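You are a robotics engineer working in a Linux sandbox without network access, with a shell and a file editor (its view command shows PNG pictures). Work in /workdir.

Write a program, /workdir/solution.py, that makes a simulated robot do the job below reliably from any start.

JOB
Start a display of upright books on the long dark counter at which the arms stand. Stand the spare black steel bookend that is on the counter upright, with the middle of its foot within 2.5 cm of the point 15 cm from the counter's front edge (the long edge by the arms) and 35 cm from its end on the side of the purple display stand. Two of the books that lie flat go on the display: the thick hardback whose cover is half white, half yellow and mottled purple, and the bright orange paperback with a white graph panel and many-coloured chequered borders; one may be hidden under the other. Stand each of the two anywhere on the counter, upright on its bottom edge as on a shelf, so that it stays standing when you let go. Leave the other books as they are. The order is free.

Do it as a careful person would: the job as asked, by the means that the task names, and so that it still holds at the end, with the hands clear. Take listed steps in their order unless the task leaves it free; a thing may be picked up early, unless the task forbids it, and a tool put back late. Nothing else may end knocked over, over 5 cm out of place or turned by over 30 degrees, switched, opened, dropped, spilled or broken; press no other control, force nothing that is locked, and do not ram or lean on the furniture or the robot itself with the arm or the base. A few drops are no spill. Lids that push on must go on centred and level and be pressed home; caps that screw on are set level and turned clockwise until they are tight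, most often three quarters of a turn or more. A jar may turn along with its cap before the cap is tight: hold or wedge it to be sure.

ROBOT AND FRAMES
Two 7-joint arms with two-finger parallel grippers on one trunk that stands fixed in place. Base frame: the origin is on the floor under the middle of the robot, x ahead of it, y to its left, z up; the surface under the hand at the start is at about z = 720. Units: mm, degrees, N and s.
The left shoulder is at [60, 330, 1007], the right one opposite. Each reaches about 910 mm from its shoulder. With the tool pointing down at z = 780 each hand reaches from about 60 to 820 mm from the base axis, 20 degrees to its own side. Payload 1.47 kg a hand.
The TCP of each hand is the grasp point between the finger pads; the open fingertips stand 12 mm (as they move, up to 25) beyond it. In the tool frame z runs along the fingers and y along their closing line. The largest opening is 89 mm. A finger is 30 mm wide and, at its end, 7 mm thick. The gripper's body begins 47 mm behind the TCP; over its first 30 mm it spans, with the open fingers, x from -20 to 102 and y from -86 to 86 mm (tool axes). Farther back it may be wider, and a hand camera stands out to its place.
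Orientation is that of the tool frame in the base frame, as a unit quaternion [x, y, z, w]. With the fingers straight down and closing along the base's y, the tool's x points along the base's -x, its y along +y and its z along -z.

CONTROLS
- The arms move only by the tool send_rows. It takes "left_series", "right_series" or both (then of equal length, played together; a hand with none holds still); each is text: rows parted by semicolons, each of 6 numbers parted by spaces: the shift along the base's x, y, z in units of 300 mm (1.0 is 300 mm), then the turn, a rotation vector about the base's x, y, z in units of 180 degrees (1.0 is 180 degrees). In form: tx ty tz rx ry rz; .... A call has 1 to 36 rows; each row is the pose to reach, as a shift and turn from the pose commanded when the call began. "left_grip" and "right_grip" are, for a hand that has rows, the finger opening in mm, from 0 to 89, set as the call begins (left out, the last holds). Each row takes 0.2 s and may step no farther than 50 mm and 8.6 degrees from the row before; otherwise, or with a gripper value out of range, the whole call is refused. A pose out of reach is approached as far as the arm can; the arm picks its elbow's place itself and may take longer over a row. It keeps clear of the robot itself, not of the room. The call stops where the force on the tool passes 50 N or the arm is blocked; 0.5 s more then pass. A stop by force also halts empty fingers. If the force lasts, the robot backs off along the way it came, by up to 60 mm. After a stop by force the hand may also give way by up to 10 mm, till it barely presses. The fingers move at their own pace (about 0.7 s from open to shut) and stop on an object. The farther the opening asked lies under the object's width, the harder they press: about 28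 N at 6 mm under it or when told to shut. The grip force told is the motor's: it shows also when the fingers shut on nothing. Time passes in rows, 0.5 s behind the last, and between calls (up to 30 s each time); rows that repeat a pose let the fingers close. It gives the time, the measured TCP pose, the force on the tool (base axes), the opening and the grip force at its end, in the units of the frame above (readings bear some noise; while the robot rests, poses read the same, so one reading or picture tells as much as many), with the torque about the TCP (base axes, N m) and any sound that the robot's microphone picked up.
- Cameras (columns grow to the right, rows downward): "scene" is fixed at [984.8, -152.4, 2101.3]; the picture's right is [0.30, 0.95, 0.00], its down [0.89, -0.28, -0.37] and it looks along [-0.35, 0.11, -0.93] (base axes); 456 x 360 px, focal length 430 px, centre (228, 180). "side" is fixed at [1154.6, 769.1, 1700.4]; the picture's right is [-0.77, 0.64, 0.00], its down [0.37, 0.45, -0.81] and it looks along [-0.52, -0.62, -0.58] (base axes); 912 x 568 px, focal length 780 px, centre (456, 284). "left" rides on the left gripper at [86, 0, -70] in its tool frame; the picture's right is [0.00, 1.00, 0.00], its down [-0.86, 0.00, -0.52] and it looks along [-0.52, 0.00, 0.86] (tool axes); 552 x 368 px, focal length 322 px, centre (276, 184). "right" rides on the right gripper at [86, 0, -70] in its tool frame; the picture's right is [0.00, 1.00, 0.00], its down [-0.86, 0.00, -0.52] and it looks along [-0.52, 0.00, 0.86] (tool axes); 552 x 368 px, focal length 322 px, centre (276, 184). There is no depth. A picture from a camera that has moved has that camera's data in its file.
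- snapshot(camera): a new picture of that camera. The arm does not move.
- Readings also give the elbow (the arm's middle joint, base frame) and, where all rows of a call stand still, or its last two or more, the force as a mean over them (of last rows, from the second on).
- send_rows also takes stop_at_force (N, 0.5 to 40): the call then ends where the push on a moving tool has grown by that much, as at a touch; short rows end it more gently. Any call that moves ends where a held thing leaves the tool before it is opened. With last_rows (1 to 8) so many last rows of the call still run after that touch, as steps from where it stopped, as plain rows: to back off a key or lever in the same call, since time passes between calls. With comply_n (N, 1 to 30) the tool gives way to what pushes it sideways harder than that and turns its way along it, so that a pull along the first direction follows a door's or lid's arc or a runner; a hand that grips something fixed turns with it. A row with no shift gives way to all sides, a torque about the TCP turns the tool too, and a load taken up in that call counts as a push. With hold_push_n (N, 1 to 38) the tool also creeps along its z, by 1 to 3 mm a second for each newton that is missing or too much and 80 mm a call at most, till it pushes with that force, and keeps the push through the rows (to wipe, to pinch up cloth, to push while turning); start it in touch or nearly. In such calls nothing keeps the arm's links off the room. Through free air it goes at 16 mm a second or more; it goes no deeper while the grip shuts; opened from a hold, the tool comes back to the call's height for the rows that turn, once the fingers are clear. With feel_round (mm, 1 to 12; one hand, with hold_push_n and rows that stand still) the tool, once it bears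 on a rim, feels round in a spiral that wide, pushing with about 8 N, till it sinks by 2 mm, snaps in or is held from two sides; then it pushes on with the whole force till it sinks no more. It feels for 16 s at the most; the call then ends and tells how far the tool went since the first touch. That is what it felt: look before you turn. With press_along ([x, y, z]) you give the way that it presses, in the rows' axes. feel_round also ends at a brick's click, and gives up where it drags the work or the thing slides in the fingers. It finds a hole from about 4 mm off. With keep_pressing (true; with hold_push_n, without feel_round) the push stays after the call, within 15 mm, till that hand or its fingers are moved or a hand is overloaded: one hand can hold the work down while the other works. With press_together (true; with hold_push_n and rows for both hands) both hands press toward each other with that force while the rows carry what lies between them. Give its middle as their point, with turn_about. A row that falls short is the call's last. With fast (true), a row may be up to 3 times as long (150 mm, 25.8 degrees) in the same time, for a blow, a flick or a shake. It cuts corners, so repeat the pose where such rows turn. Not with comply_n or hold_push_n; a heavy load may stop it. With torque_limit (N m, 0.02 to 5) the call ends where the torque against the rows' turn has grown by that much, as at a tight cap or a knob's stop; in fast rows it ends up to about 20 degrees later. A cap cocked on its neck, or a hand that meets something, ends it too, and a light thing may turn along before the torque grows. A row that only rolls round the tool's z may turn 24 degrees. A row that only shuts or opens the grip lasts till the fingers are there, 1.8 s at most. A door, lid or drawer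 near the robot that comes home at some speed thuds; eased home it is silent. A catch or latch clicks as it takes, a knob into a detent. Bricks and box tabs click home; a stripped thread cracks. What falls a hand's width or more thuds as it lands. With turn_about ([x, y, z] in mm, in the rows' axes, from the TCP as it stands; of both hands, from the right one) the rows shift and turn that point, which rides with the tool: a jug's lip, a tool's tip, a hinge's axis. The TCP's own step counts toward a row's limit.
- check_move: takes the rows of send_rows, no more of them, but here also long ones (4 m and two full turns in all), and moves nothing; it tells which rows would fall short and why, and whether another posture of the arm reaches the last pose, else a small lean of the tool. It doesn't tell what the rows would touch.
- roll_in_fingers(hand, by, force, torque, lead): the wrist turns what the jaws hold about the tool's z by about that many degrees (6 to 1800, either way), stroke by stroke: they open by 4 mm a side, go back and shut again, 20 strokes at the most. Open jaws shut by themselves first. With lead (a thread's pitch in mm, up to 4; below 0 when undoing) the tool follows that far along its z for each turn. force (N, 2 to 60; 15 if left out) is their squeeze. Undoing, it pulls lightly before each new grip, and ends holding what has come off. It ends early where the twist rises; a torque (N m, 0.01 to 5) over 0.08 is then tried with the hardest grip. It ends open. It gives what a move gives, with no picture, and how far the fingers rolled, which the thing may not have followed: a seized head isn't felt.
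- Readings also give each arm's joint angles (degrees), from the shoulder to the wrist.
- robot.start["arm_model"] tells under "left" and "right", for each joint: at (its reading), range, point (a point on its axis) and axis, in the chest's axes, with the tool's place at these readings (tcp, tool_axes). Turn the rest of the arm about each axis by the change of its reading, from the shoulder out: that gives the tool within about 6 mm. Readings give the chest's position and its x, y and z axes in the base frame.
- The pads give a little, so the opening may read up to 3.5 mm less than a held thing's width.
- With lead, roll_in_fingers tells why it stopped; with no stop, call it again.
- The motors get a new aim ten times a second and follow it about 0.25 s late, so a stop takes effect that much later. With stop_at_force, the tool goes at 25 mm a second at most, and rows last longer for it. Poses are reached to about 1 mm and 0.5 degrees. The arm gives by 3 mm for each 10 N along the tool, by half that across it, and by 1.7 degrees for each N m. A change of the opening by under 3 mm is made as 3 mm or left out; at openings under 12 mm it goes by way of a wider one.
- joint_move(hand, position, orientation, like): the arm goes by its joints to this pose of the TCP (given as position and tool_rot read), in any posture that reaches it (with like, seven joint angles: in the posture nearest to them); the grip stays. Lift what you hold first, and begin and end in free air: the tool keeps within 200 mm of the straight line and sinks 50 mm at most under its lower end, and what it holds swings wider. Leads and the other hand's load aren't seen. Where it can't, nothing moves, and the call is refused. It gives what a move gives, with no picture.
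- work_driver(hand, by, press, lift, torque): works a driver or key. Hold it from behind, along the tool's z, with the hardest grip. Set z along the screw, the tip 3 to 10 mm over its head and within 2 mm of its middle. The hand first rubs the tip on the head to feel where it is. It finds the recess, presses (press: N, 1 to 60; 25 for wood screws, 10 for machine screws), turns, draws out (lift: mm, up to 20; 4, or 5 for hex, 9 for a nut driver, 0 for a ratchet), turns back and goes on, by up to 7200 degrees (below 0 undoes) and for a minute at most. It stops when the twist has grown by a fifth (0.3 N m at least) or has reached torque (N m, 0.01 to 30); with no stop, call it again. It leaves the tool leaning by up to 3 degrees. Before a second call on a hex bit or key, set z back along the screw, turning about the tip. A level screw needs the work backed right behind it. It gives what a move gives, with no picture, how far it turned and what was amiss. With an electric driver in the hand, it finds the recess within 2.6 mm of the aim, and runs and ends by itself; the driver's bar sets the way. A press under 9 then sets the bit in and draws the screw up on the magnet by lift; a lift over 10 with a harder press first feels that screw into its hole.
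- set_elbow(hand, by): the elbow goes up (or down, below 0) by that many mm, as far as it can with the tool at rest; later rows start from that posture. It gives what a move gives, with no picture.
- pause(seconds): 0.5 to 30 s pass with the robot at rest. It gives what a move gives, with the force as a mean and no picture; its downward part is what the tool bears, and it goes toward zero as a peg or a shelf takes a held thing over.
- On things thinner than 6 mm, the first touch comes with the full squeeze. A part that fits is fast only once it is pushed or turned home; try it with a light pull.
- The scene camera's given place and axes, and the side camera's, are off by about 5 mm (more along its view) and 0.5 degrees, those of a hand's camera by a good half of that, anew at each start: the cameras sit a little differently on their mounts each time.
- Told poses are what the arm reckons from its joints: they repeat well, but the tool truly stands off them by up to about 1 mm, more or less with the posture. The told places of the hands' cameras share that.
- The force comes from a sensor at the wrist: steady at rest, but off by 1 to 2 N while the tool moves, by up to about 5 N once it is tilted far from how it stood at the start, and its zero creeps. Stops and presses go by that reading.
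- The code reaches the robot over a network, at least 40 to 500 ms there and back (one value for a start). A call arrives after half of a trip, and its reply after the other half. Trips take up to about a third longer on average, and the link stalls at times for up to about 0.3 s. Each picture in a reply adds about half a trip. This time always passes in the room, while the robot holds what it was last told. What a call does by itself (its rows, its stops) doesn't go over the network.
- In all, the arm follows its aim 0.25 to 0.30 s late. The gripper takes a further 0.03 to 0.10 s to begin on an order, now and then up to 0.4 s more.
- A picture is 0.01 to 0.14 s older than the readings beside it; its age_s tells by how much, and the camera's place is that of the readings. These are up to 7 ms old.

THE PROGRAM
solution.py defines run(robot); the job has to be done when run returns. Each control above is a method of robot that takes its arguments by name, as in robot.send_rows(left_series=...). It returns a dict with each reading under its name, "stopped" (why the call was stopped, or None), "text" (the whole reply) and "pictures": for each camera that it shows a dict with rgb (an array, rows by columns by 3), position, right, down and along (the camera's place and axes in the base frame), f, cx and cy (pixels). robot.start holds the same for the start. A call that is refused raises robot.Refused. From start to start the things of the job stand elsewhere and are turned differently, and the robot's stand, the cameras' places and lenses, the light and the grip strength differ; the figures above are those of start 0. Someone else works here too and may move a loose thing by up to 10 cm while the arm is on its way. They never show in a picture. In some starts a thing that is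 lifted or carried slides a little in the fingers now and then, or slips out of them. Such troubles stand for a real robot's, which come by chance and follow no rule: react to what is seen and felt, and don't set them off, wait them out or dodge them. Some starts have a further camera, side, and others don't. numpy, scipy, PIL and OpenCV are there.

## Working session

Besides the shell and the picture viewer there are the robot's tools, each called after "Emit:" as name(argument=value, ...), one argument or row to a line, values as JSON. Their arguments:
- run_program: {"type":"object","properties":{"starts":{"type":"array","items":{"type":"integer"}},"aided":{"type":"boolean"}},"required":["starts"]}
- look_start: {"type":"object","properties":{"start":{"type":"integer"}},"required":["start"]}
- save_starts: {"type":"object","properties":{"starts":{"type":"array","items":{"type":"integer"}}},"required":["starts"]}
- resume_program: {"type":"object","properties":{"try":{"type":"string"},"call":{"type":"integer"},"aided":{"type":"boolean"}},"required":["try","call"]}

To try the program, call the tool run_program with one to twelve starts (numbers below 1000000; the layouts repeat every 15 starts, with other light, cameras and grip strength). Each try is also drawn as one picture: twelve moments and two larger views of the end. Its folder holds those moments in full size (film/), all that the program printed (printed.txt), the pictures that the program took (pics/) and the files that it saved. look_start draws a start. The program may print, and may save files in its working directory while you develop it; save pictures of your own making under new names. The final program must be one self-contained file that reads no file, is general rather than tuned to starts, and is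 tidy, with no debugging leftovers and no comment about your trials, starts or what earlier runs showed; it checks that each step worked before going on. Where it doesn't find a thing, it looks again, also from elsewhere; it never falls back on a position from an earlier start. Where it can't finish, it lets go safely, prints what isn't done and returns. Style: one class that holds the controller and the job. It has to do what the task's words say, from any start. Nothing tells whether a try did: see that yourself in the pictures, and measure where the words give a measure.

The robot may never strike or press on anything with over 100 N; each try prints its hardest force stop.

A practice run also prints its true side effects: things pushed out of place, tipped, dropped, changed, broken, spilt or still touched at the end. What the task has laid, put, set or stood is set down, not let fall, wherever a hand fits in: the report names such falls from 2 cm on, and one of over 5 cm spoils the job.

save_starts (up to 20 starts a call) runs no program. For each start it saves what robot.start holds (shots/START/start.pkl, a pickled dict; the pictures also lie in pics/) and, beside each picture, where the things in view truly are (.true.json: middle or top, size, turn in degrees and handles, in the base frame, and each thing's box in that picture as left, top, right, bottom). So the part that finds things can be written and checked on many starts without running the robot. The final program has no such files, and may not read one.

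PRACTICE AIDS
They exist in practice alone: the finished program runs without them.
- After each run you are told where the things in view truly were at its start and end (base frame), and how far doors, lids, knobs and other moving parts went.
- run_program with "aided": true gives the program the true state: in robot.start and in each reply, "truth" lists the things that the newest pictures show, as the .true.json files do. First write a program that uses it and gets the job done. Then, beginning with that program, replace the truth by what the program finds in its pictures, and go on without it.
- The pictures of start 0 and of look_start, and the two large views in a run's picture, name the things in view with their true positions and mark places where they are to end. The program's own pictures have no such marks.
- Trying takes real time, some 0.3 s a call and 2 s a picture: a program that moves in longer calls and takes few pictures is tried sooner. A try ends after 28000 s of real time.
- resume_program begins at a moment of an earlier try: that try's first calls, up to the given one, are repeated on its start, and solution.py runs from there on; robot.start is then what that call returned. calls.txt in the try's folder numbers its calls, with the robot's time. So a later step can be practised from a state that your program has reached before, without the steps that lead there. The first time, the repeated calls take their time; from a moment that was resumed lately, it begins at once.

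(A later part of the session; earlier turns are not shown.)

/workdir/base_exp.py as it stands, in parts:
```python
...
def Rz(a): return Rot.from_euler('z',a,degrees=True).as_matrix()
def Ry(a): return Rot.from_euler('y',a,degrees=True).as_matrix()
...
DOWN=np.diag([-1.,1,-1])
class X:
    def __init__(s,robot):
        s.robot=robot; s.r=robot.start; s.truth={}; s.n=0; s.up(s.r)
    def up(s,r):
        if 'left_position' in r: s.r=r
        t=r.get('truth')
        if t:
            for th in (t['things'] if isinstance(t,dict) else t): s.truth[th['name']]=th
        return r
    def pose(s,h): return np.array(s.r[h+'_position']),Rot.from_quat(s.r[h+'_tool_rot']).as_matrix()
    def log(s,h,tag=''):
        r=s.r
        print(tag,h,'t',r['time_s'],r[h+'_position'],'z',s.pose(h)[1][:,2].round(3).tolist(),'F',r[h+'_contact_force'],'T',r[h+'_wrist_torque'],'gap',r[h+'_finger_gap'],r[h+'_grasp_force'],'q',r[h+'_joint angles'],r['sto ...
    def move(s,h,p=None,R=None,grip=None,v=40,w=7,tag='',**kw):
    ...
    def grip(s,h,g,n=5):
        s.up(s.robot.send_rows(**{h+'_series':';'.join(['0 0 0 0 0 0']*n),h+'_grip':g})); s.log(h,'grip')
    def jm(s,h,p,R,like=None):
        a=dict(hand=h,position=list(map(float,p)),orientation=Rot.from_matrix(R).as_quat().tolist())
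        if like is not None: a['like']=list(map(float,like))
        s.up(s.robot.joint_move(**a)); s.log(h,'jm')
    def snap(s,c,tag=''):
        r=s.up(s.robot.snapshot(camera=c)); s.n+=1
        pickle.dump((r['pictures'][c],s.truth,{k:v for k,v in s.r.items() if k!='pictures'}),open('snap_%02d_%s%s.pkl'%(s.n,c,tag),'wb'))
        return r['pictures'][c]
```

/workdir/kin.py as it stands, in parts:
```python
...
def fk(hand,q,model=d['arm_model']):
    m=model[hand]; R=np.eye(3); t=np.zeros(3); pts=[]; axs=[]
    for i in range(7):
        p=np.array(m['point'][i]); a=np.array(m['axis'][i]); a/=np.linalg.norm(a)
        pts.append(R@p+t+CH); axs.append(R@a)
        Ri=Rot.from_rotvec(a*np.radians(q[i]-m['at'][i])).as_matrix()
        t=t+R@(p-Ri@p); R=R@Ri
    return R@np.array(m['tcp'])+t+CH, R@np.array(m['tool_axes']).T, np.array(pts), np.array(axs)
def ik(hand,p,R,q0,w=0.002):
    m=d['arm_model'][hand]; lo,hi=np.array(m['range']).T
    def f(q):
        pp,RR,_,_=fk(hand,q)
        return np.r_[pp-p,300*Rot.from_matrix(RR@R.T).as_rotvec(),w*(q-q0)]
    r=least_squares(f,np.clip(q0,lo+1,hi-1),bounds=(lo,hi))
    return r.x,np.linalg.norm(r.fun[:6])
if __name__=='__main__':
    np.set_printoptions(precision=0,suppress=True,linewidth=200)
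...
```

Emit:
run_program(
  starts=[0],
  aided=true,
)

```text
start 0: the program ran to its end; ended at 52 s after 40 calls; force stops 1, the hardest at 56 N; side effects: book handbook is still touched; book handbook cover is still touched; picture: runs/003_start0/film.png
truly, at the start (base frame, mm): spare bookend middle [450.0, 169.0, 817.0], turned -90.0 degrees; table top top [597.0, -50.0, 720.0], turned -90.0 degrees; writing handbook hardback middle [729.0, -175.0, 821.0], turned 90.0 degrees; highland journeys paperback middle [770.0, -170.0, 790.0], turned 90.0 degrees; slip pad middle [548.0, 350.0, 724.0], turned 2.0 degrees; back half of the writing handbook hardback middle [729.0, -175.0, 840.0], turned to -0.0 degrees (shut 0.0, open 178.0)
truly, at the end (base frame, mm): spare bookend middle [497.0, 118.0, 817.0], turned -91.0 degrees; table top top [597.0, -50.0, 720.0], turned -90.0 degrees; writing handbook hardback middle [731.0, -174.0, 890.0], turned 90.0 degrees; highland journeys paperback middle [771.0, -170.0, 790.0], turned 90.0 degrees; back half of the writing handbook hardback middle [731.0, -174.0, 909.0], turned to -0.0 degrees (shut 0.0, open 178.0); back half of the highland journeys paperback middle [771.0, -170.0, 805.0], turned to -0.0 degrees (shut 0.0, open 178.0); back half of the business basics paperback middle [817.0, -165.0, 777.0], turned to -0.0 degrees (shut 0.0, open 178.0); back half of the hundred years paperback middle [799.0, -163.0, 753.0], turned to -0.0 degrees (shut 0.0, open 178.0); business basics paperback middle [818.0, -166.0, 765.0], turned -80.0 degrees; hundred years paperback middle [799.0, -163.0, 740.0], turned -119.0 degrees; front half of the school diaries paperback middle [821.0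, -118.0, 730.0], turned to -0.0 degrees (shut 0.0, open 178.0); school diaries paperback middle [821.0, -118.0, 723.0], turned -65.0 degrees; back half of the world letters paperback middle [818.0, 71.0, 761.0], turned to -0.0 degrees (shut 0.0, open 178.0); world letters paperback middle [818.0, 71.0, 754.0], turned -48.0 degrees; front half of the old prose paperback middle [842.0, 92.0, 746.0], turned to -0.0 degrees (shut 0.0, open 178.0); old prose paperback middle [842.0, 92.0, 738.0], turned -43.0 degrees
truly, parts that move: back half of the writing handbook hardback turns from 0 (shut) to 178 (open) degrees: -0 at the start, -0 to -0 on the way, -0 at the end; ink pad lid turns from 0 (shut) to 178 (open) degrees: 178 at the start, 178 to 178 on the way, 178 at the end; back half of the world letters paperback turns from 0 (shut) to 178 (open) degrees: -0 at the start, -0 to -0 on the way, -0 at the end; front half of the home almanac paperback turns from 0 (shut) to 178 (open) degrees: -0 at the start, -0 to -0 on the way, -0 at the end; front half of the old prose paperback turns from 0 (shut) to 178 (open) degrees: -0 at the start, -0 to -0 on the way, -0 at the end; back half of the highland journeys paperback turns from 0 (shut) to 178 (open) degrees: -0 at the start, -0 to -0 on the way, -0 at the end; back half of the business basics paperback turns from 0 (shut) to 178 (open) degrees: -0 at the start, -0 to -0 on the way, -0 at the end; back half of the hundred years paperback turns from 0 (shut) to 178 (open) degrees: -0 at the start, -0 to -0 on the way, -0 at the end
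] T [0.04, -0.02, 0.0] gap 0.0 20.1 q [117.0, -96.7, -59.8, 137.2, -71.8, 115.6, -103.7] None [] 
 left t 20.1 [395.3, 224.9, 885.0] z [-0.004, -0.0, -1.0] F [0.0, -0.1, 0.3] T [0.02, 0.0, 0.01] gap 0.0 20.3 q [112.9, -96.1, -66.1, 140.1, -75.0, 109.9, -105.2] None [] 
grip left t 22.2 [395.3, 224.9, 885.1] z [-0.004, -0.0, -1.0] F [-0.1, -0.1, 0.3] T [0.02, -0.02, 0.0] gap 49.9 0.0 q [112.9, -96.1, -66.1, 140.2, -75.0, 109.9, -105.2] None [] 
 left t 24.1 [393.5, 224.9, 1050.5] z [-0.0, -0.002, -1.0] F [0.0, 0.0, 0.2] T [0.01, -0.01, 0.0] gap 49.9 0.0 q [121.8, -80.5, -47.1, 120.7, -56.2, 119.4, -104.9] None [] 
 left t 26.1 [395.1, 400.2, 1099.7] z [-0.0, -0.004, -1.0] F [-0.2, 0.0, 0.0] T [0.01, -0.04, -0.01] gap 88.7 0.0 q [107.5, -85.5, -36.5, 111.3, -58.2, 135.7, -125.4] None [] 
 right t 28.6 [559.9, -174.8, 1080.1] z [-0.002, 0.0, -1.0] F [0.1, 0.1, 0.4] T [-0.01, 0.01, 0.0] gap 88.7 0.0 q [50.2, 11.3, -37.6, 87.0, 6.9, 84.1, -167.6] None [] 
 right t 30.2 [639.5, -174.6, 1080.6] z [0.344, 0.002, -0.939] F [0.2, -0.8, 1.1] T [0.11, 0.08, 0.03] gap 88.7 0.1 q [50.4, 10.3, -36.9, 94.6, 1.3, 57.5, -165.5] None [] 
jm right t 34.9 [560.6, -174.9, 999.6] z [1.0, 0.002, 0.002] F [0.7, -0.4, 3.9] T [0.0, 0.58, 0.06] gap 88.7 0.1 q [26.6, -5.9, 0.6, 150.1, -147.8, 58.7, -108.2] None [] 
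 right t 36.9 [559.4, -174.6, 831.5] z [1.0, 0.002, 0.002] F [0.6, -0.7, 3.6] T [0.0, 0.55, 0.11] gap 60.1 0.1 q [23.6, 28.2, 6.5, 146.7, -150.8, 87.0, -95.2] None [] 
 right t 41.2 [640.5, -176.4, 830.9] z [1.0, 0.002, -0.0] F [0.7, -0.7, 3.9] T [0.01, 0.59, 0.1] gap 60.1 0.1 q [21.0, 33.9, 2.4, 132.4, -156.5, 77.9, -96.7] None [] 
grip right t 43.6 [639.1, -175.4, 831.4] z [1.0, -0.002, -0.002] F [-2.6, -0.8, 6.0] T [0.0, 0.59, 0.12] gap 38.1 27.8 q [21.2, 33.8, 2.6, 132.5, -155.9, 77.9, -97.0] None [] 
 right t 45.2 [639.9, -175.4, 838.1] z [1.0, -0.002, -0.026] F [0.6, -0.5, -4.1] T [0.04, 1.34, 0.11] gap 37.5 27.9 q [20.9, 31.6, 2.6, 132.8, -155.7, 74.7, -97.7] None [] 
 right t 47.7 [640.6, -175.0, 852.9] z [1.0, 0.0, 0.022] F [0.6, -0.6, -5.0] T [0.0, 1.39, 0.08] gap 38.1 27.5 q [21.5, 30.9, 2.2, 133.5, -156.0, 77.3, -97.5] None [] 
 right t 49.7 [640.0, -175.0, 871.2] z [1.0, -0.0, 0.002] F [0.7, -0.9, -5.3] T [-0.01, 1.36, 0.12] gap 38.1 28.1 q [21.2, 26.7, 2.2, 134.4, -155.7, 73.2, -98.3] None [] 
 right t 51.6 [640.6, -174.5, 900.1] z [1.0, 0.0, 0.002] F [0.8, -0.6, -5.3] T [0.0, 1.35, 0.08] gap 38.1 27.5 q [21.2, 21.9, 1.9, 135.2, -155.3, 69.4, -100.2] None []
```

```bash
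cd /workdir; ls runs/003_start0 runs/003_start0/*/; head -16 runs/003_start0/printed.txt; head -20 runs/003_start0/calls.txt | cut -c1-200
```

```text
runs/003_start0:
calls.txt
film
film.png
pics
printed.txt
snap_01_left.pkl
snap_02_left.pkl
snap_03_left.pkl
snap_04_left.pkl
snap_05_left.pkl
snap_06_left.pkl
snap_07_left.pkl
snap_08_right.pkl
snap_09_right.pkl
snap_10_right.pkl
snap_11_side.pkl
snap_12_right.pkl
snap_13_side.pkl
snap_14_right.pkl
snap_15_side.pkl
snap_16_right.pkl
snap_17_right.pkl
snap_18_side.pkl
solution.py

runs/003_start0/film/:
00_0s.png
01_8s.png
02_8s.png
03_13s.png
04_20s.png
05_26s.png
06_26s.png
07_35s.png
08_41s.png
09_48s.png
10_48s.png
11_52s.png

runs/003_start0/pics/:
000_left.json
000_left.png
000_right.json
000_right.png
000_scene.json
000_scene.png
000_side.json
000_side.png
002_left.json
002_left.png
004_left.json
004_left.png
007_left.json
007_left.png
009_left.json
009_left.png
012_left.json
012_left.png
014_left.json
014_left.png
016_left.json
016_left.png
025_right.json
025_right.png
027_right.json
027_right.png
030_right.json
030_right.png
031_side.json
031_side.png
033_right.json
033_right.png
034_side.json
034_side.png
037_right.json
037_right.png
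038_side.json
038_side.png
040_right.json
040_right.png
046_right.json
046_right.png
047_side.json
047_side.png
 left t 1.2 [389.5, 169.1, 1080.1] z [0.004, -0.002, -1.0] F [-0.1, -0.1, 0.1] T [0.02, -0.01, 0.0] gap 88.7 0.1 q [40.0, -22.3, -11.2, 119.9, -4.3, 81.8, -149.7] None [] 
 left t 3.8 [390.4, 348.8, 999.5] z [-0.008, 0.0, -1.0] F [-0.1, 0.0, 0.1] T [0.01, -0.01, 0.0] gap 88.7 0.1 q [30.3, -32.2, -27.7, 137.4, -15.0, 72.8, -169.0] None [] 
 left t 7.7 [436.4, 302.8, 1000.0] z [0.004, -0.001, -1.0] F [-0.1, 0.1, -0.1] T [-0.02, -0.03, 0.0] gap 88.7 0.0 q [143.6, -114.2, -26.5, 120.4, -82.3, 155.6, -175.3] None [] 
 left t 10.6 [450.3, 169.6, 1000.1] z [-0.004, 0.002, -1.0] F [-0.3, 0.2, 0.0] T [-0.03, -0.04, 0.0] gap 49.9 0.0 q [139.9, -92.3, -51.1, 114.4, -73.8, 126.2, -101.3] None [] 
 left t 12.8 [449.7, 174.1, 924.3] z [0.027, -0.084, -0.996] F [-0.6, -0.3, -0.5] T [0.01, -0.07, 0.01] gap 49.9 0.1 q [127.8, -98.7, -60.9, 127.1, -79.3, 113.3, -105.4] stopped in row 6 (left hand): the force on the tool passed its limit at 56 N (the readings are from after the stop); the commanded pose is now the measured one [] 
grip left t 15.0 [451.3, 175.0, 925.6] z [0.026, -0.076, -0.997] F [-0.2, -0.2, -0.2] T [0.02, -0.03, 0.0] gap 0.0 20.2 q [128.1, -98.2, -60.9, 126.5, -79.1, 113.6, -105.1] None [] 
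 left t 16.0 [450.2, 178.8, 920.2] z [0.002, -0.002, -1.0] F [0.2, -0.1, 0.2] T [0.03, 0.03, 0.0] gap 0.0 20.9 q [129.6, -95.4, -62.3, 124.8, -78.2, 115.6, -104.5] None [] 
 left t 17.6 [393.7, 225.3, 919.6] z [0.002, 0.008, -1.0] F [-0.2, -0.2, 0.0] T [0.04, -0.02, 0.0] gap 0.0 20.1 q [117.0, -96.7, -59.8, 137.2, -71.8, 115.6, -103.7] None [] 
 left t 20.1 [395.3, 224.9, 885.0] z [-0.004, -0.0, -1.0] F [0.0, -0.1, 0.3] T [0.02, 0.0, 0.01] gap 0.0 20.3 q [112.9, -96.1, -66.1, 140.1, -75.0, 109.9, -105.2] None [] 
grip left t 22.2 [395.3, 224.9, 885.1] z [-0.004, -0.0, -1.0] F [-0.1, -0.1, 0.3] T [0.02, -0.02, 0.0] gap 49.9 0.0 q [112.9, -96.1, -66.1, 140.2, -75.0, 109.9, -105.2] None [] 
 left t 24.1 [393.5, 224.9, 1050.5] z [-0.0, -0.002, -1.0] F [0.0, 0.0, 0.2] T [0.01, -0.01, 0.0] gap 49.9 0.0 q [121.8, -80.5, -47.1, 120.7, -56.2, 119.4, -104.9] None [] 
 left t 26.1 [395.1, 400.2, 1099.7] z [-0.0, -0.004, -1.0] F [-0.2, 0.0, 0.0] T [0.01, -0.04, -0.01] gap 88.7 0.0 q [107.5, -85.5, -36.5, 111.3, -58.2, 135.7, -125.4] None [] 
 right t 28.6 [559.9, -174.8, 1080.1] z [-0.002, 0.0, -1.0] F [0.1, 0.1, 0.4] T [-0.01, 0.01, 0.0] gap 88.7 0.0 q [50.2, 11.3, -37.6, 87.0, 6.9, 84.1, -167.6] None [] 
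 right t 30.2 [639.5, -174.6, 1080.6] z [0.344, 0.002, -0.939] F [0.2, -0.8, 1.1] T [0.11, 0.08, 0.03] gap 88.7 0.1 q [50.4, 10.3, -36.9, 94.6, 1.3, 57.5, -165.5] None [] 
jm right t 34.9 [560.6, -174.9, 999.6] z [1.0, 0.002, 0.002] F [0.7, -0.4, 3.9] T [0.0, 0.58, 0.06] gap 88.7 0.1 q [26.6, -5.9, 0.6, 150.1, -147.8, 58.7, -108.2] None [] 
 right t 36.9 [559.4, -174.6, 831.5] z [1.0, 0.002, 0.002] F [0.6, -0.7, 3.6] T [0.0, 0.55, 0.11] gap 60.1 0.1 q [23.6, 28.2, 6.5, 146.7, -150.8, 87.0, -95.2] None [] 
1 1.2 s send_rows
2 1.3 s snapshot
3 3.8 s send_rows
4 4.0 s snapshot
5 7.7 s send_rows
6 7.8 s snapshot
7 10.6 s send_rows
8 10.7 s snapshot
9 12.8 s send_rows
10 12.9 s snapshot
11 15.0 s send_rows
12 15.1 s snapshot
13 16.0 s send_rows
14 16.1 s snapshot
15 17.6 s send_rows
16 20.1 s send_rows
17 22.2 s send_rows
18 24.1 s send_rows
19 26.1 s send_rows
20 28.6 s send_rows
```

View /workdir/runs/003_start0/film.png

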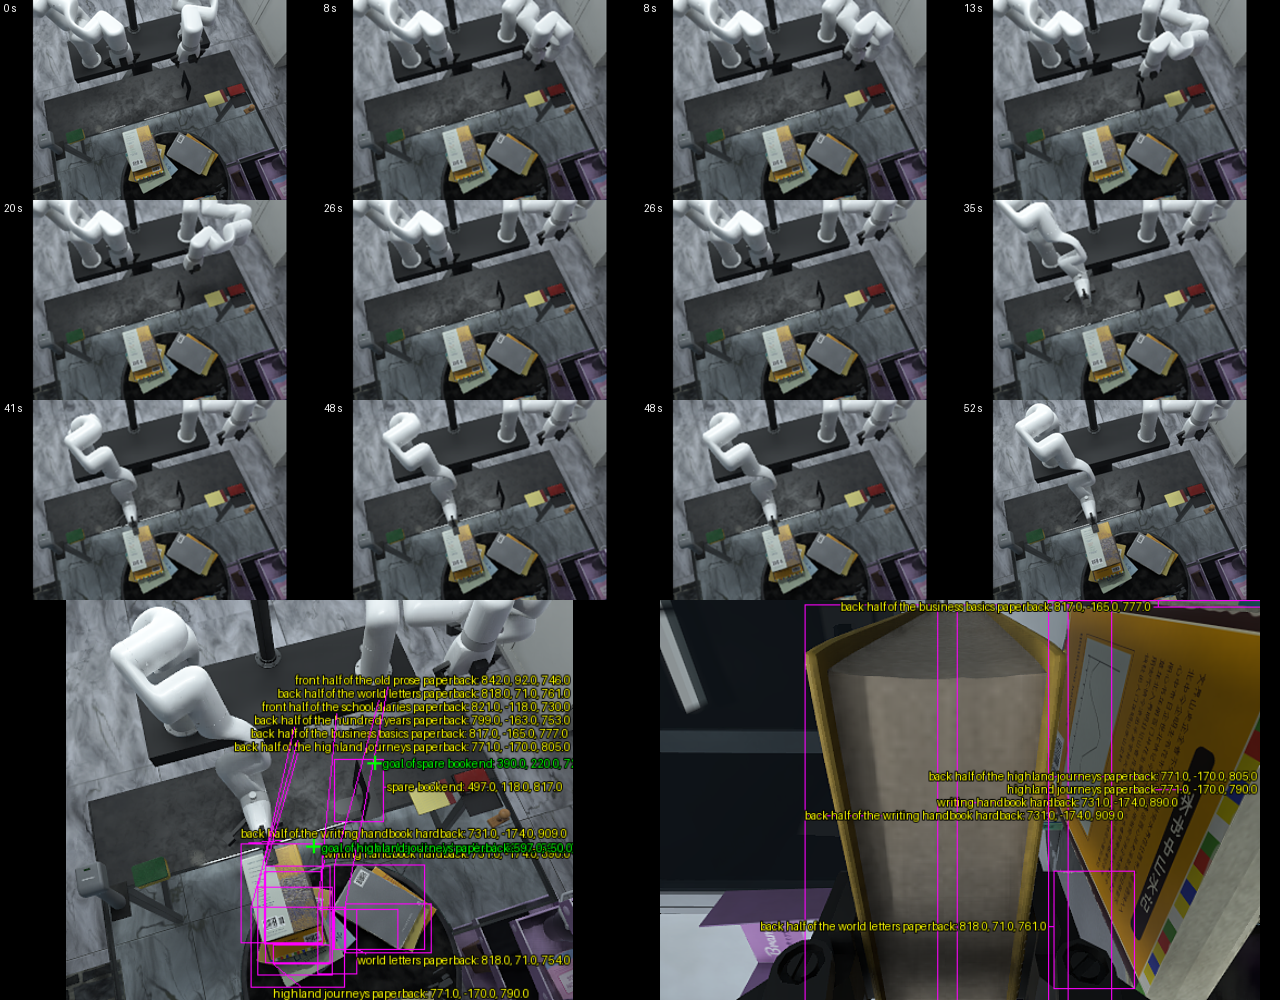

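```bash
cd /workdir; cat > mont.py <<'EOF'
import sys,glob,pickle,numpy as np,cv2,os
def mont(ims,out,cols=3,labels=None,w=None):
    h0,w0=ims[0].shape[:2]
    if w: h0=int(h0*w/w0); w0=w
    o=[]
    for i,im in enumerate(ims):
        im=cv2.resize(np.ascontiguousarray(im),(w0,h0),interpolation=cv2.INTER_AREA if im.shape[1]>w0 else cv2.INTER_CUBIC)
        if im.ndim==2: im=np.dstack([im]*3)
        if labels: cv2.putText(im,str(labels[i]),(5,18),0,0.6,(255,255,0),2)
        o.append(im)
    while len(o)%cols: o.append(np.zeros_like(o[0]))
    cv2.imwrite(out,np.vstack([np.hstack(o[i:i+cols]) for i in range(0,len(o),cols)])[:,:,::-1])
def gam(im,g=0.6): return (255*(im/255.)**g).astype(np.uint8)
if __name__=='__main__':
    fs=sys.argv[4:]
    mont([gam(cv2.imread(f)[:,:,::-1],0.65) for f in fs],sys.argv[1],int(sys.argv[2]),[os.path.basename(f)[:-4] for f in fs],int(sys.argv[3]))
EOF
R=runs/003_start0; python3 mont.py v/a.png 3 552 $R/pics/00[2479]_left.png $R/pics/012_left.png $R/pics/0[23]*_right.png $R/pics/040_right.png $R/pics/047_side.png
python3 -c "
import pickle,glob
for f in sorted(glob.glob('$R/snap_0*left.pkl')): print(f,pickle.load(open(f,'rb'))[1]['spare bookend'])"
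```

```text
runs/003_start0/snap_01_left.pkl {'name': 'spare bookend', 'centre': [450.0, 169.0, 817.0], 'size': [140.0, 124.0, 195.0], 'yaw': -90.0, 'tilt': 0, 'foot_top_z': [720.0, 915.0]}
runs/003_start0/snap_02_left.pkl {'name': 'spare bookend', 'centre': [450.0, 169.0, 817.0], 'size': [140.0, 124.0, 195.0], 'yaw': -90.0, 'tilt': 0, 'foot_top_z': [720.0, 915.0]}
runs/003_start0/snap_03_left.pkl {'name': 'spare bookend', 'centre': [450.0, 169.0, 817.0], 'size': [140.0, 124.0, 195.0], 'yaw': -90.0, 'tilt': 0, 'foot_top_z': [720.0, 915.0]}
runs/003_start0/snap_04_left.pkl {'name': 'spare bookend', 'centre': [450.0, 169.0, 817.0], 'size': [140.0, 124.0, 195.0], 'yaw': -90.0, 'tilt': 0, 'foot_top_z': [720.0, 915.0]}
runs/003_start0/snap_05_left.pkl {'name': 'spare bookend', 'centre': [497.0, 118.0, 817.0], 'size': [140.0, 124.0, 195.0], 'yaw': -91.0, 'tilt': 0, 'foot_top_z': [720.0, 915.0]}
runs/003_start0/snap_06_left.pkl {'name': 'spare bookend', 'centre': [497.0, 118.0, 817.0], 'size': [140.0, 124.0, 195.0], 'yaw': -91.0, 'tilt': 0, 'foot_top_z': [720.0, 915.0]}
runs/003_start0/snap_07_left.pkl {'name': 'spare bookend', 'centre': [497.0, 118.0, 817.0], 'size': [140.0, 124.0, 195.0], 'yaw': -91.0, 'tilt': 0, 'foot_top_z': [720.0, 915.0]}
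```

View /workdir/v/a.png

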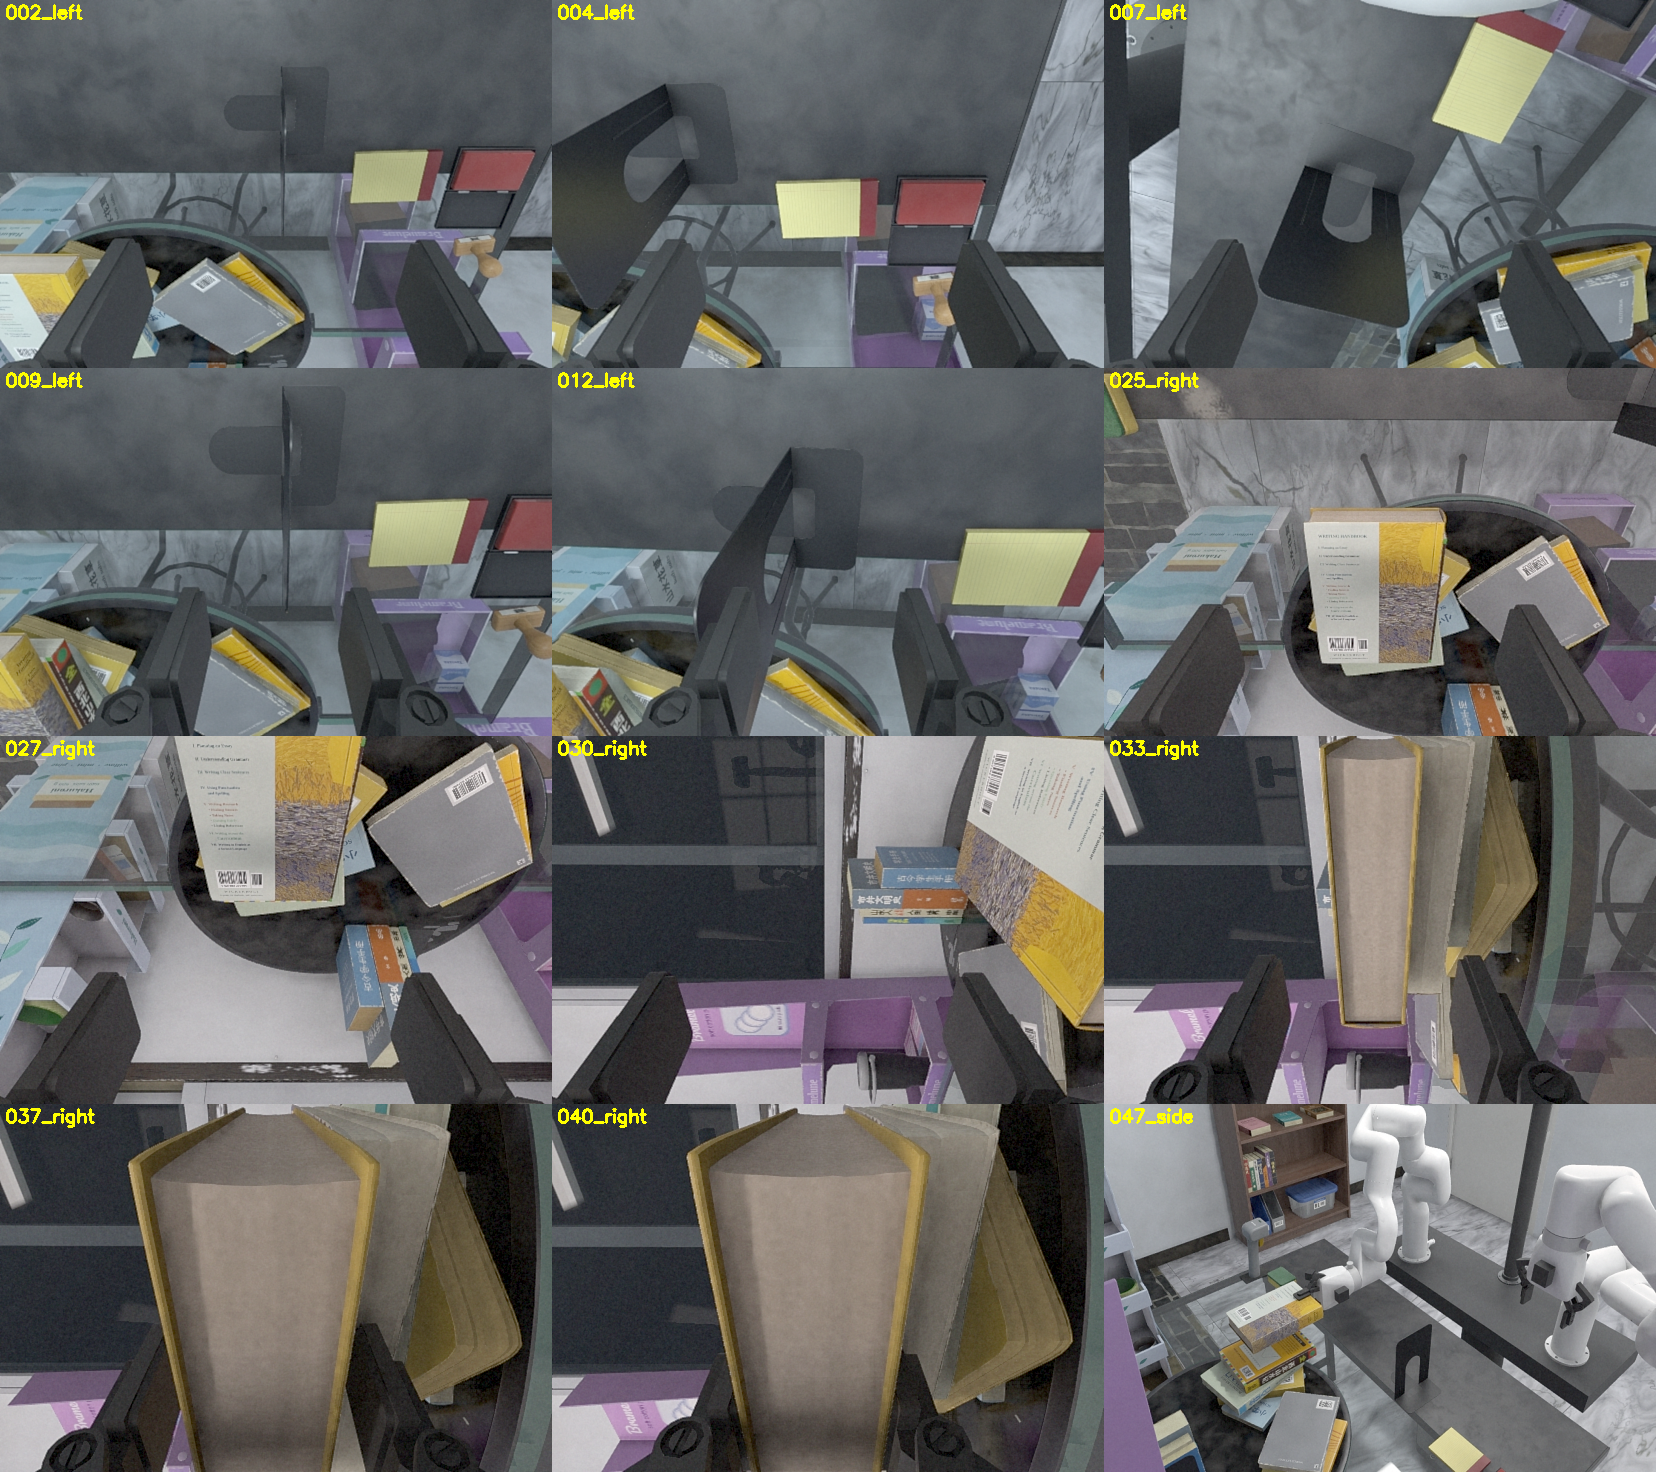

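```bash
cd /workdir; cat > k2.py <<'EOF'
from kin import *
from base_exp import Rz,Ry,Rx,DOWN
np.set_printoptions(precision=0,suppress=True,linewidth=200)
def path(hand,q,wps,n=12):
    for a,b in zip(wps[:-1],wps[1:]):
        a=np.array(a,float);b=np.array(b,float)
        for t in np.linspace(0,1,n+1)[1:]:
            w=a+(b-a)*t
            R=Rz(w[3])@Ry(w[4])@H
            q,e=ik(hand,w[:3],R,q,w=0.05)
            if round(t*n)%4==0: print(w,q,round(e,1),*fk(hand,q)[2][[3,4]])
for sgn,q0 in ((-1,[21,22,2,135,-155,69,-100]),(1,[21,22,2,135,-155,69,80])):
    H=np.array([[0,sgn,0],[0,0,sgn],[1,0,0]],float).T
    print('pitch',sgn)
    path('right',np.array(q0,float),[(640,-175,900,0,0),(480,-175,900,0,0),(400,-175,960,0,90),(400,0,940,0,90)])
    print('yaw',sgn)
    path('right',np.array(q0,float),[(640,-175,900,0,0),(520,-175,900,20,0),(420,-175,900,80,20),(400,-150,960,90,90),(400,65,940,90,90)])
EOF
python3 k2.py
```

```text
pitch -1
[ 587. -175.  900.    0.    0.] [  23.   16.    4.  145. -152.   74. -100.] 0.0 [ 179. -275. 1274.] [ 340. -188.  975.]
[ 533. -175.  900.    0.    0.] [  26.   10.    6.  155. -147.   78.  -99.] 0.0 [ 151. -279. 1286.] [ 287. -187.  975.]
[ 480. -175.  900.    0.    0.] [  29.    5.   10.  163. -140.   81.  -98.] 0.0 [ 123. -284. 1294.] [ 233. -186.  975.]
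[ 453. -175.  920.    0.   30.] [  24.  -20.    3.  158. -123.   27. -129.] 0.0 [  13. -348. 1300.] [ 269. -223. 1095.]
[ 427. -175.  940.    0.   60.] [ 114.  -74.  -61.  152.  -90.   91. -175.] 39.0 [ 212. -563. 1112.] [ 281. -221. 1144.]
[ 400. -175.  960.    0.   90.] [ 156. -116.  -36.  126.  -81.  149. -175.] 14.4 [ 329. -419.  917.] [ 398. -244. 1214.]
[ 400. -117.  953.    0.   90.] [ 163. -116.  -38.  123.  -88.  147. -175.] 6.1 [ 338. -383.  916.] [ 402. -191. 1202.]
[400. -58. 947.   0.  90.] [ 165. -111.  -45.  118.  -90.  138. -175.] 1.6 [ 347. -367.  938.] [ 405. -134. 1194.]
[400.   0. 940.   0.  90.] [ 171. -107.  -49.  111.  -93.  133. -175.] 0.0 [ 353. -334.  955.] [ 407.  -76. 1187.]
yaw -1
[ 600. -175.  900.    7.    0.] [  21.   16.    1.  144. -164.   72.  -96.] 0.0 [ 184. -282. 1273.] [ 356. -211.  976.]
[ 560. -175.  900.   13.    0.] [  20.   11.    0.  153. -173.   74.  -92.] 0.0 [ 162. -293. 1284.] [ 320. -235.  976.]
[ 520. -175.  900.   20.    0.] [  91.   19.  -67.  160. -175.   77.  -73.] 0.1 [ 106. -213. 1277.] [ 281. -239.  973.]
[ 487. -175.  900.   40.    7.] [ 109.   80.  -74.  166. -175.   95.  -14.] 0.0 [  12.  -39. 1043.] [ 253. -275.  947.]
[ 453. -175.  900.   60.   13.] [  94.  101.  -76.  166. -175.  132.   -2.] 0.0 [ 91. -42. 938.] [ 268. -344.  960.]
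[ 420. -175.  900.   80.   20.] [  77.  112.  -85.  158. -175.  161.   -1.] 0.0 [171. -79. 893.] [ 305. -390.  986.]
[ 413. -167.  920.   83.   43.] [  58.  118. -114.  148. -175.  176.   16.] 68.7 [ 244. -128.  889.] [ 344. -393. 1096.]
[ 407. -158.  940.   87.   67.] [  39.  118. -152.  126. -175.  178.   30.] 91.8 [ 294. -173.  910.] [ 398. -287. 1226.]
[ 400. -150.  960.   90.   90.] [  29.  118. -175.  115. -175.  178.   32.] 83.2 [ 309. -196.  916.] [ 406. -175. 1252.]
[400. -78. 953.  90.  90.] [  38.  118. -175.  113. -175.  178.   41.] 62.2 [ 286. -160.  916.] [ 390. -118. 1248.]
[400.  -7. 947.  90.  90.] [  45.  118. -175.  107. -175.  173.   47.] 53.5 [ 265. -134.  916.] [ 388.  -56. 1235.]
[400.  65. 940.  90.  90.] [  50.  118. -175.   99. -175.  164.   52.] 43.1 [ 246. -116.  916.] [ 389.    7. 1211.]
pitch 1
[ 587. -175.  900.    0.    0.] [  23.   16.    4.  145. -152.   74.   80.] 0.0 [ 179. -275. 1274.] [ 340. -188.  975.]
[ 533. -175.  900.    0.    0.] [  26.   10.    6.  155. -147.   78.   81.] 0.0 [ 151. -279. 1286.] [ 287. -187.  975.]
[ 480. -175.  900.    0.    0.] [  29.    5.   10.  163. -140.   81.   82.] 0.0 [ 123. -284. 1294.] [ 233. -186.  975.]
[ 453. -175.  920.    0.   30.] [  24.  -20.    3.  158. -123.   27.   51.] 0.0 [  14. -348. 1300.] [ 269. -223. 1094.]
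[ 427. -175.  940.    0.   60.] [ 45. -28. -19. 156. -45.  31. -29.] 0.0 [   4. -409. 1288.] [ 271. -241. 1135.]
[ 400. -175.  960.    0.   90.] [ 59. -21. -31. 136. -12.  63. -55.] 0.0 [  50. -399. 1296.] [ 338. -218. 1207.]
[ 400. -117.  953.    0.   90.] [ 63. -14. -29. 132.  -8.  60. -52.] 0.0 [  71. -365. 1302.] [ 340. -164. 1200.]
[400. -58. 947.   0.  90.] [ 66.  -6. -27. 126.  -3.  59. -49.] 0.0 [  88. -324. 1303.] [ 343. -108. 1193.]
[400.   0. 940.   0.  90.] [ 69.   3. -25. 119.   1.  59. -47.] 0.0 [ 103. -281. 1297.] [ 345.  -52. 1187.]
yaw 1
[ 600. -175.  900.    7.    0.] [  21.   16.    1.  144. -164.   72.   84.] 0.0 [ 184. -282. 1273.] [ 356. -211.  976.]
[ 560. -175.  900.   13.    0.] [  20.   11.    0.  153. -173.   74.   88.] 0.0 [ 162. -293. 1284.] [ 320. -234.  976.]
[ 520. -175.  900.   20.    0.] [  91.   19.  -67.  160. -175.   77.  107.] 0.1 [ 107. -213. 1277.] [ 281. -239.  973.]
[ 487. -175.  900.   40.    7.] [ 109.   80.  -74.  166. -175.   95.  166.] 0.0 [  11.  -39. 1043.] [ 253. -275.  947.]
[ 453. -175.  900.   60.   13.] [  94.   99.  -75.  166. -175.  132.  175.] 7.2 [ 92. -40. 946.] [ 266. -345.  955.]
[ 420. -175.  900.   80.   20.] [  77.  111.  -83.  158. -175.  161.  175.] 13.2 [171. -77. 897.] [ 303. -392.  976.]
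[ 413. -167.  920.   83.   43.] [  73.  118.  -92.  157. -175.  166.  175.] 97.3 [187. -98. 871.] [ 307. -396. 1012.]
[ 407. -158.  940.   87.   67.] [  32.  118. -142.  125. -175.  178.  175.] 175.2 [ 312. -209.  906.] [ 423. -379. 1193.]
[ 400. -150.  960.   90.   90.] [  17.  118. -175.  116. -175.  178.  175.] 177.6 [ 333. -254.  916.] [ 428. -256. 1253.]
[400. -78. 953.  90.  90.] [  23.  118. -175.  114. -175.  178.  175.] 206.3 [ 322. -223.  916.] [ 429. -210. 1250.]
[400.  -7. 947.  90.  90.] [  30.  118. -175.  108. -175.  174.  175.] 237.7 [ 308. -194.  916.] [ 442. -154. 1238.]
[400.  65. 940.  90.  90.] [  36.  118. -175.   98. -175.  163.  175.] 264.6 [ 292. -168.  916.] [ 462.  -84. 1211.]
```

```bash
cd /workdir; python3 - <<'EOF'
s=open('base_exp.py').read()
s=s.replace("        print(tag,h,","        T=s.truth; tt=' | '.join('%s %s y%s t%s'%(n[:5],[int(x) for x in T[n]['centre']],T[n].get('yaw'),T[n].get('tilt')) for n in ('spare bookend','writing handbook hardback','highland journeys paperback') if n in T)\n        print(tag,h,")
s=s.replace(",list(r.get('pictures',{})),r.get('sound',''))",",[v for k,v in r.items() if 'sound' in k or 'hear' in k],'\\n      ',tt,file=LOG,flush=True)")
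s=s.replace("class X:","LOG=open('log.txt','w')\nclass X:")
s+='''
CAMP=np.array([86.,0,-70]); CAMR=np.array([[0,1,0],[-0.857,0,-0.516],[-0.516,0,0.857]]).T
def lookpose(cam,target,psi):
    a=np.array(target,float)-cam; a/=np.linalg.norm(a)
    r=Rz(psi)@[0,1,0]; r-=a*(r@a); r/=np.linalg.norm(r)
    R=np.array([r,np.cross(a,r),a]).T@CAMR.T
    R=Rot.from_matrix(R).as_matrix()
    return cam-R@CAMP,R
'''
open('base_exp.py','w').write(s)
EOF
cat > e2.py <<'EOF'
LEVEL=np.array([[0,1,0],[0,0,1],[1,0,0]],float).T
def turn(s,h,psi0,psi1,p,**k):
    p0=s.pose(h)[0]; n=int(np.ceil(abs(psi1-psi0)/100)) or 1
    for i in range(1,n+1): s.move(h,p0+(np.array(p)-p0)*i/n,Rz(psi0+(psi1-psi0)*i/n)@DOWN,**k)
def run(robot):
    s=X(robot)
    tc=np.array(s.truth['table top']['top']); goal=np.array([tc[0]-352.5+150,tc[1]+615-350])
    for h,sg in (('left',1),('right',-1)):
        p=s.pose(h)[0]; s.move(h,[p[0],p[1],1120])
        s.move(h,*lookpose(np.array([340,sg*220,1250.]),[340,sg*220,720],sg*15))
    for c in ('left','right','scene'): s.snap(c,'_survey')
    if 'side' in robot.start['pictures']: s.snap('side','_survey')
    s.move('left',*lookpose(np.array([280,480,1180.]),[280,480,720],70))
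    s.snap('left','_corner')
    s.move('right',[330,-480,1150],Rz(-60)@DOWN)
    psi=70
    for att in range(4):
        b=s.truth['spare bookend']; c=np.array(b['centre'],float); yaw=b['yaw']
        if b['tilt']>10: print('fallen',file=LOG); break
        if att and np.linalg.norm(c[:2]-goal)<10: break
        n=np.array([np.cos(np.radians(yaw)),np.sin(np.radians(yaw)),0]); g=c-6*n
        ps=(yaw-90-30)%180+30
        ty=Rz(ps)@[0,1,0]
        turn(s,'left',psi,ps,[g[0],g[1],1100]); psi=ps
        s.move('left',np.r_[g[:2],1020]+90*ty); s.snap('left','_bea')
        s.move('left',np.r_[g[:2],1020]-90*ty); s.snap('left','_beb')
        s.move('left',np.r_[g[:2],950],v=25); s.snap('left','_bec')
        if np.linalg.norm(s.truth['spare bookend']['centre']-c)>4: print('MOVED',file=LOG); s.move('left',np.r_[g[:2],1050]); continue
        s.move('left',np.r_[g[:2],890],v=5,stop_at_force=5); s.snap('left','_bed')
        if np.linalg.norm(s.truth['spare bookend']['centre']-c)>4: print('MOVED',file=LOG); s.move('left',np.r_[g[:2],1050]); continue
        s.grip('left',0)
        s.move('left',np.r_[g[:2],905],v=5)
        gg=goal+(Rz(180-ps)@(g-c))[:2]
        turn(s,'left',ps,180,np.r_[gg,905],v=20,w=5); psi=180
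        s.snap('left','_bee')
        s.move('left',np.r_[gg,880],v=3,stop_at_force=4)
        s.grip('left',40)
        s.move('left',np.r_[gg,1020],v=25,grip=89)
        s.move('left',np.r_[gg,1020]+[0,90,0]); s.snap('left','_bef')
    turn(s,'left',psi,90,[330,450,1150])
    for k,(name,T) in enumerate((('writing handbook hardback',38),('highland journeys paperback',29))):
        s.jm('right',[500,-170,1150],Rz(-10)@DOWN,like=[55,-5,-25,95,0,90,-140])
        s.snap('right','_stack'); s.snap('scene','_stack')
        b=s.truth[name]; c=np.array(b['centre'],float); c[2]=b['foot_top_z'][0]+T/2; L=b['size'][1]
        s.move('right',*lookpose(c+[-130,0,290],c,-15)); s.snap('right','_book')
        R=Rz(b['yaw']-90)@LEVEL; u=R[:,2]
        s.jm('right',[c[0]-170,c[1],1080],R,like=[26,-6,0,150,-148,59,75])
        for att in range(3):
            b=s.truth[name]; c=np.array(b['centre'],float); c[2]=b['foot_top_z'][0]+T/2; R=Rz(b['yaw']-90)@LEVEL; u=R[:,2]
            top=c-u*L/2
            s.move('right',top-u*60+[0,0,50],R,grip=T+22)
            s.move('right',top-u*60,R,v=5,stop_at_force=5); s.snap('right','_front')
            s.move('right',top+u*13,R,v=5,stop_at_force=5); s.snap('right','_in')
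            b2=s.truth[name]
            if np.linalg.norm(np.array(b2['centre'])-b['centre'])<4: break
            print('MOVED',file=LOG); s.move('right',top-u*70,R)
        s.grip('right',0)
        p=s.pose('right')[0]
        s.move('right',p+[0,0,15],R,v=4); s.snap('right','_held'); s.snap('scene','_held')
        s.move('right',[tc[0]-140,p[1],p[2]+30],Rz(-10)@LEVEL,v=15,w=3)
        s.move('right',[tc[0]-160,p[1],900],Rz(-20)@Ry(45)@LEVEL,v=15,w=3)
        s.move('right',[tc[0]-200,p[1],950],Rz(-20)@Ry(90)@LEVEL,v=15,w=3)
        spot=np.r_[min(goal[0],400),goal[1]-(150,280)[k]]
        s.move('right',np.r_[spot,950],Rz(0)@DOWN,v=15,w=5); s.snap('right','_hang'); s.snap('scene','_hang')
        s.move('right',np.r_[spot,890],v=3,stop_at_force=5)
        s.up(robot.pause(seconds=0.6)); s.log('right','pause')
        s.grip('right',T+5); s.grip('right',T+40)
        s.move('right',np.r_[spot,1000],v=10); s.move('right',np.r_[spot,1100],grip=89)
        s.move('right',np.r_[spot,1100]+[-30,-130,0],Rz(-15)@DOWN); s.snap('right','_stand')
    s.snap('scene','_end'); s.log('right','end')
EOF
cat base_exp.py e2.py > solution.py
```

```text
(no output)
```

Emit:
run_program(
  starts=[0,5],
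  aided=true,
)

```text
start 0: the program ran to its end; ended at 156 s after 90 calls; force stops 0; side effects: none; picture: runs/004_start0/film.png
truly, at the start (base frame, mm): spare bookend middle [450.0, 169.0, 817.0], turned -90.0 degrees; table top top [597.0, -50.0, 720.0], turned -90.0 degrees; writing handbook hardback middle [729.0, -175.0, 821.0], turned 90.0 degrees; highland journeys paperback middle [770.0, -170.0, 790.0], turned 90.0 degrees; slip pad middle [548.0, 350.0, 724.0], turned 2.0 degrees; back half of the writing handbook hardback middle [729.0, -175.0, 840.0], turned to -0.0 degrees (shut 0.0, open 178.0)
truly, at the end (base frame, mm): spare bookend middle [395.0, 213.0, 817.0], turned -90.0 degrees; table top top [597.0, -50.0, 720.0], turned -90.0 degrees; writing handbook hardback middle [396.0, 53.0, 826.0], turned 180.0 degrees; highland journeys paperback middle [539.0, -196.0, 727.0], turned 78.0 degrees; back half of the writing handbook hardback middle [396.0, 72.0, 826.0], turned to 0.0 degrees (shut 0.0, open 178.0); back half of the highland journeys paperback middle [539.0, -196.0, 742.0], turned to -0.0 degrees (shut 0.0, open 178.0)
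truly, parts that move: back half of the writing handbook hardback turns from 0 (shut) to 178 (open) degrees: -0 at the start, -0 to -0 on the way, 0 at the end; barcode scanner trigger turns from 0 (shut) to 12 (open) degrees: -0 at the start, -0 to -0 on the way, -0 at the end; back half of the world letters paperback turns from 0 (shut) to 178 (open) degrees: -0 at the start, -0 to -0 on the way, -0 at the end; ink pad lid turns from 0 (shut) to 178 (open) degrees: 178 at the start, 178 to 178 on the way, 178 at the end; front half of the home almanac paperback turns from 0 (shut) to 178 (open) degrees: -0 at the start, -0 to -0 on the way, -0 at the end; front half of the old prose paperback turns from 0 (shut) to 178 (open) degrees: -0 at the start, -0 to -0 on the way, -0 at the end; back half of the highland journeys paperback turns from 0 (shut) to 178 (open) degrees: -0 at the start, -0 to -0 on the way, -0 at the end; back half of the business basics paperback turns from 0 (shut) to 178 (open) degrees: -0 at the start, -0 to -0 on the way, -0 at the end

start 5: the program ran to its end; ended at 182 s after 97 calls; force stops 0; side effects: none; picture: runs/004_start5/film.png
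truly, at the start (base frame, mm): spare bookend middle [279.0, 175.0, 817.0], turned -113.0 degrees; table top top [547.0, -50.0, 720.0], turned -90.0 degrees; writing handbook hardback middle [679.0, -175.0, 821.0], turned 90.0 degrees; highland journeys paperback middle [720.0, -170.0, 790.0], turned 90.0 degrees; slip pad middle [498.0, 350.0, 724.0], turned 2.0 degrees; back half of the writing handbook hardback middle [679.0, -175.0, 840.0], turned to -0.0 degrees (shut 0.0, open 178.0); back half of the highland journeys paperback middle [720.0, -170.0, 805.0], turned to -0.0 degrees (shut 0.0, open 178.0); ink pad middle [484.0, 490.0, 727.0], turned -90.0 degrees; ink pad lid middle [558.0, 490.0, 723.0], turned to 178.0 degrees (shut 0.0, open 178.0); rubber stamp middle [630.0, 510.0, 759.0], turned -80.0 degrees; back half of the world letters paperback middle [768.0, 71.0, 761.0], turned to -0.0 degrees (shut 0.0, open 178.0); world letters paperback middle [768.0, 71.0, 754.0], turned -48.0 degrees; back half of the business basics paperback middle [767.0, -165.0, 776.0], turned to -0.0 degrees (shut 0.0, open 178.0); back half of the hundred years paperback middle [749.0, -163.0, 753.0], turned to -0.0 degrees (shut 0.0, open 178.0); business basics paperback middle [768.0, -166.0, 765.0], turned -80.0 degrees; hundred years paperback middle [749.0, -163.0, 740.0], turned -120.0 degrees
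truly, at the end (base frame, mm): spare bookend middle [345.0, 213.0, 817.0], turned -90.0 degrees; table top top [547.0, -50.0, 720.0], turned -90.0 degrees; writing handbook hardback middle [345.0, 53.0, 826.0], turned -180.0 degrees; highland journeys paperback middle [490.0, -193.0, 727.0], turned 79.0 degrees; back half of the writing handbook hardback middle [345.0, 72.0, 826.0], turned to -0.0 degrees (shut 0.0, open 178.0); back half of the highland journeys paperback middle [490.0, -193.0, 742.0], turned to -0.0 degrees (shut 0.0, open 178.0)
truly, parts that move: back half of the writing handbook hardback turns from 0 (shut) to 178 (open) degrees: -0 at the start, -0 to -0 on the way, -0 at the end; back half of the highland journeys paperback turns from 0 (shut) to 178 (open) degrees: -0 at the start, -0 to -0 on the way, -0 at the end; ink pad lid turns from 0 (shut) to 178 (open) degrees: 178 at the start, 178 to 178 on the way, 178 at the end; back half of the world letters paperback turns from 0 (shut) to 178 (open) degrees: -0 at the start, -0 to -0 on the way, -0 at the end; back half of the business basics paperback turns from 0 (shut) to 178 (open) degrees: -0 at the start, -0 to -0 on the way, -0 at the end; back half of the hundred years paperback turns from 0 (shut) to 178 (open) degrees: -0 at the start, -0 to -0 on the way, -0 at the end; front half of the school diaries paperback turns from 0 (shut) to 178 (open) degrees: -0 at the start, -0 to -0 on the way, -0 at the end; front half of the old prose paperback turns from 0 (shut) to 178 (open) degrees: -0 at the start, -0 to -0 on the way, -0 at the end
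```

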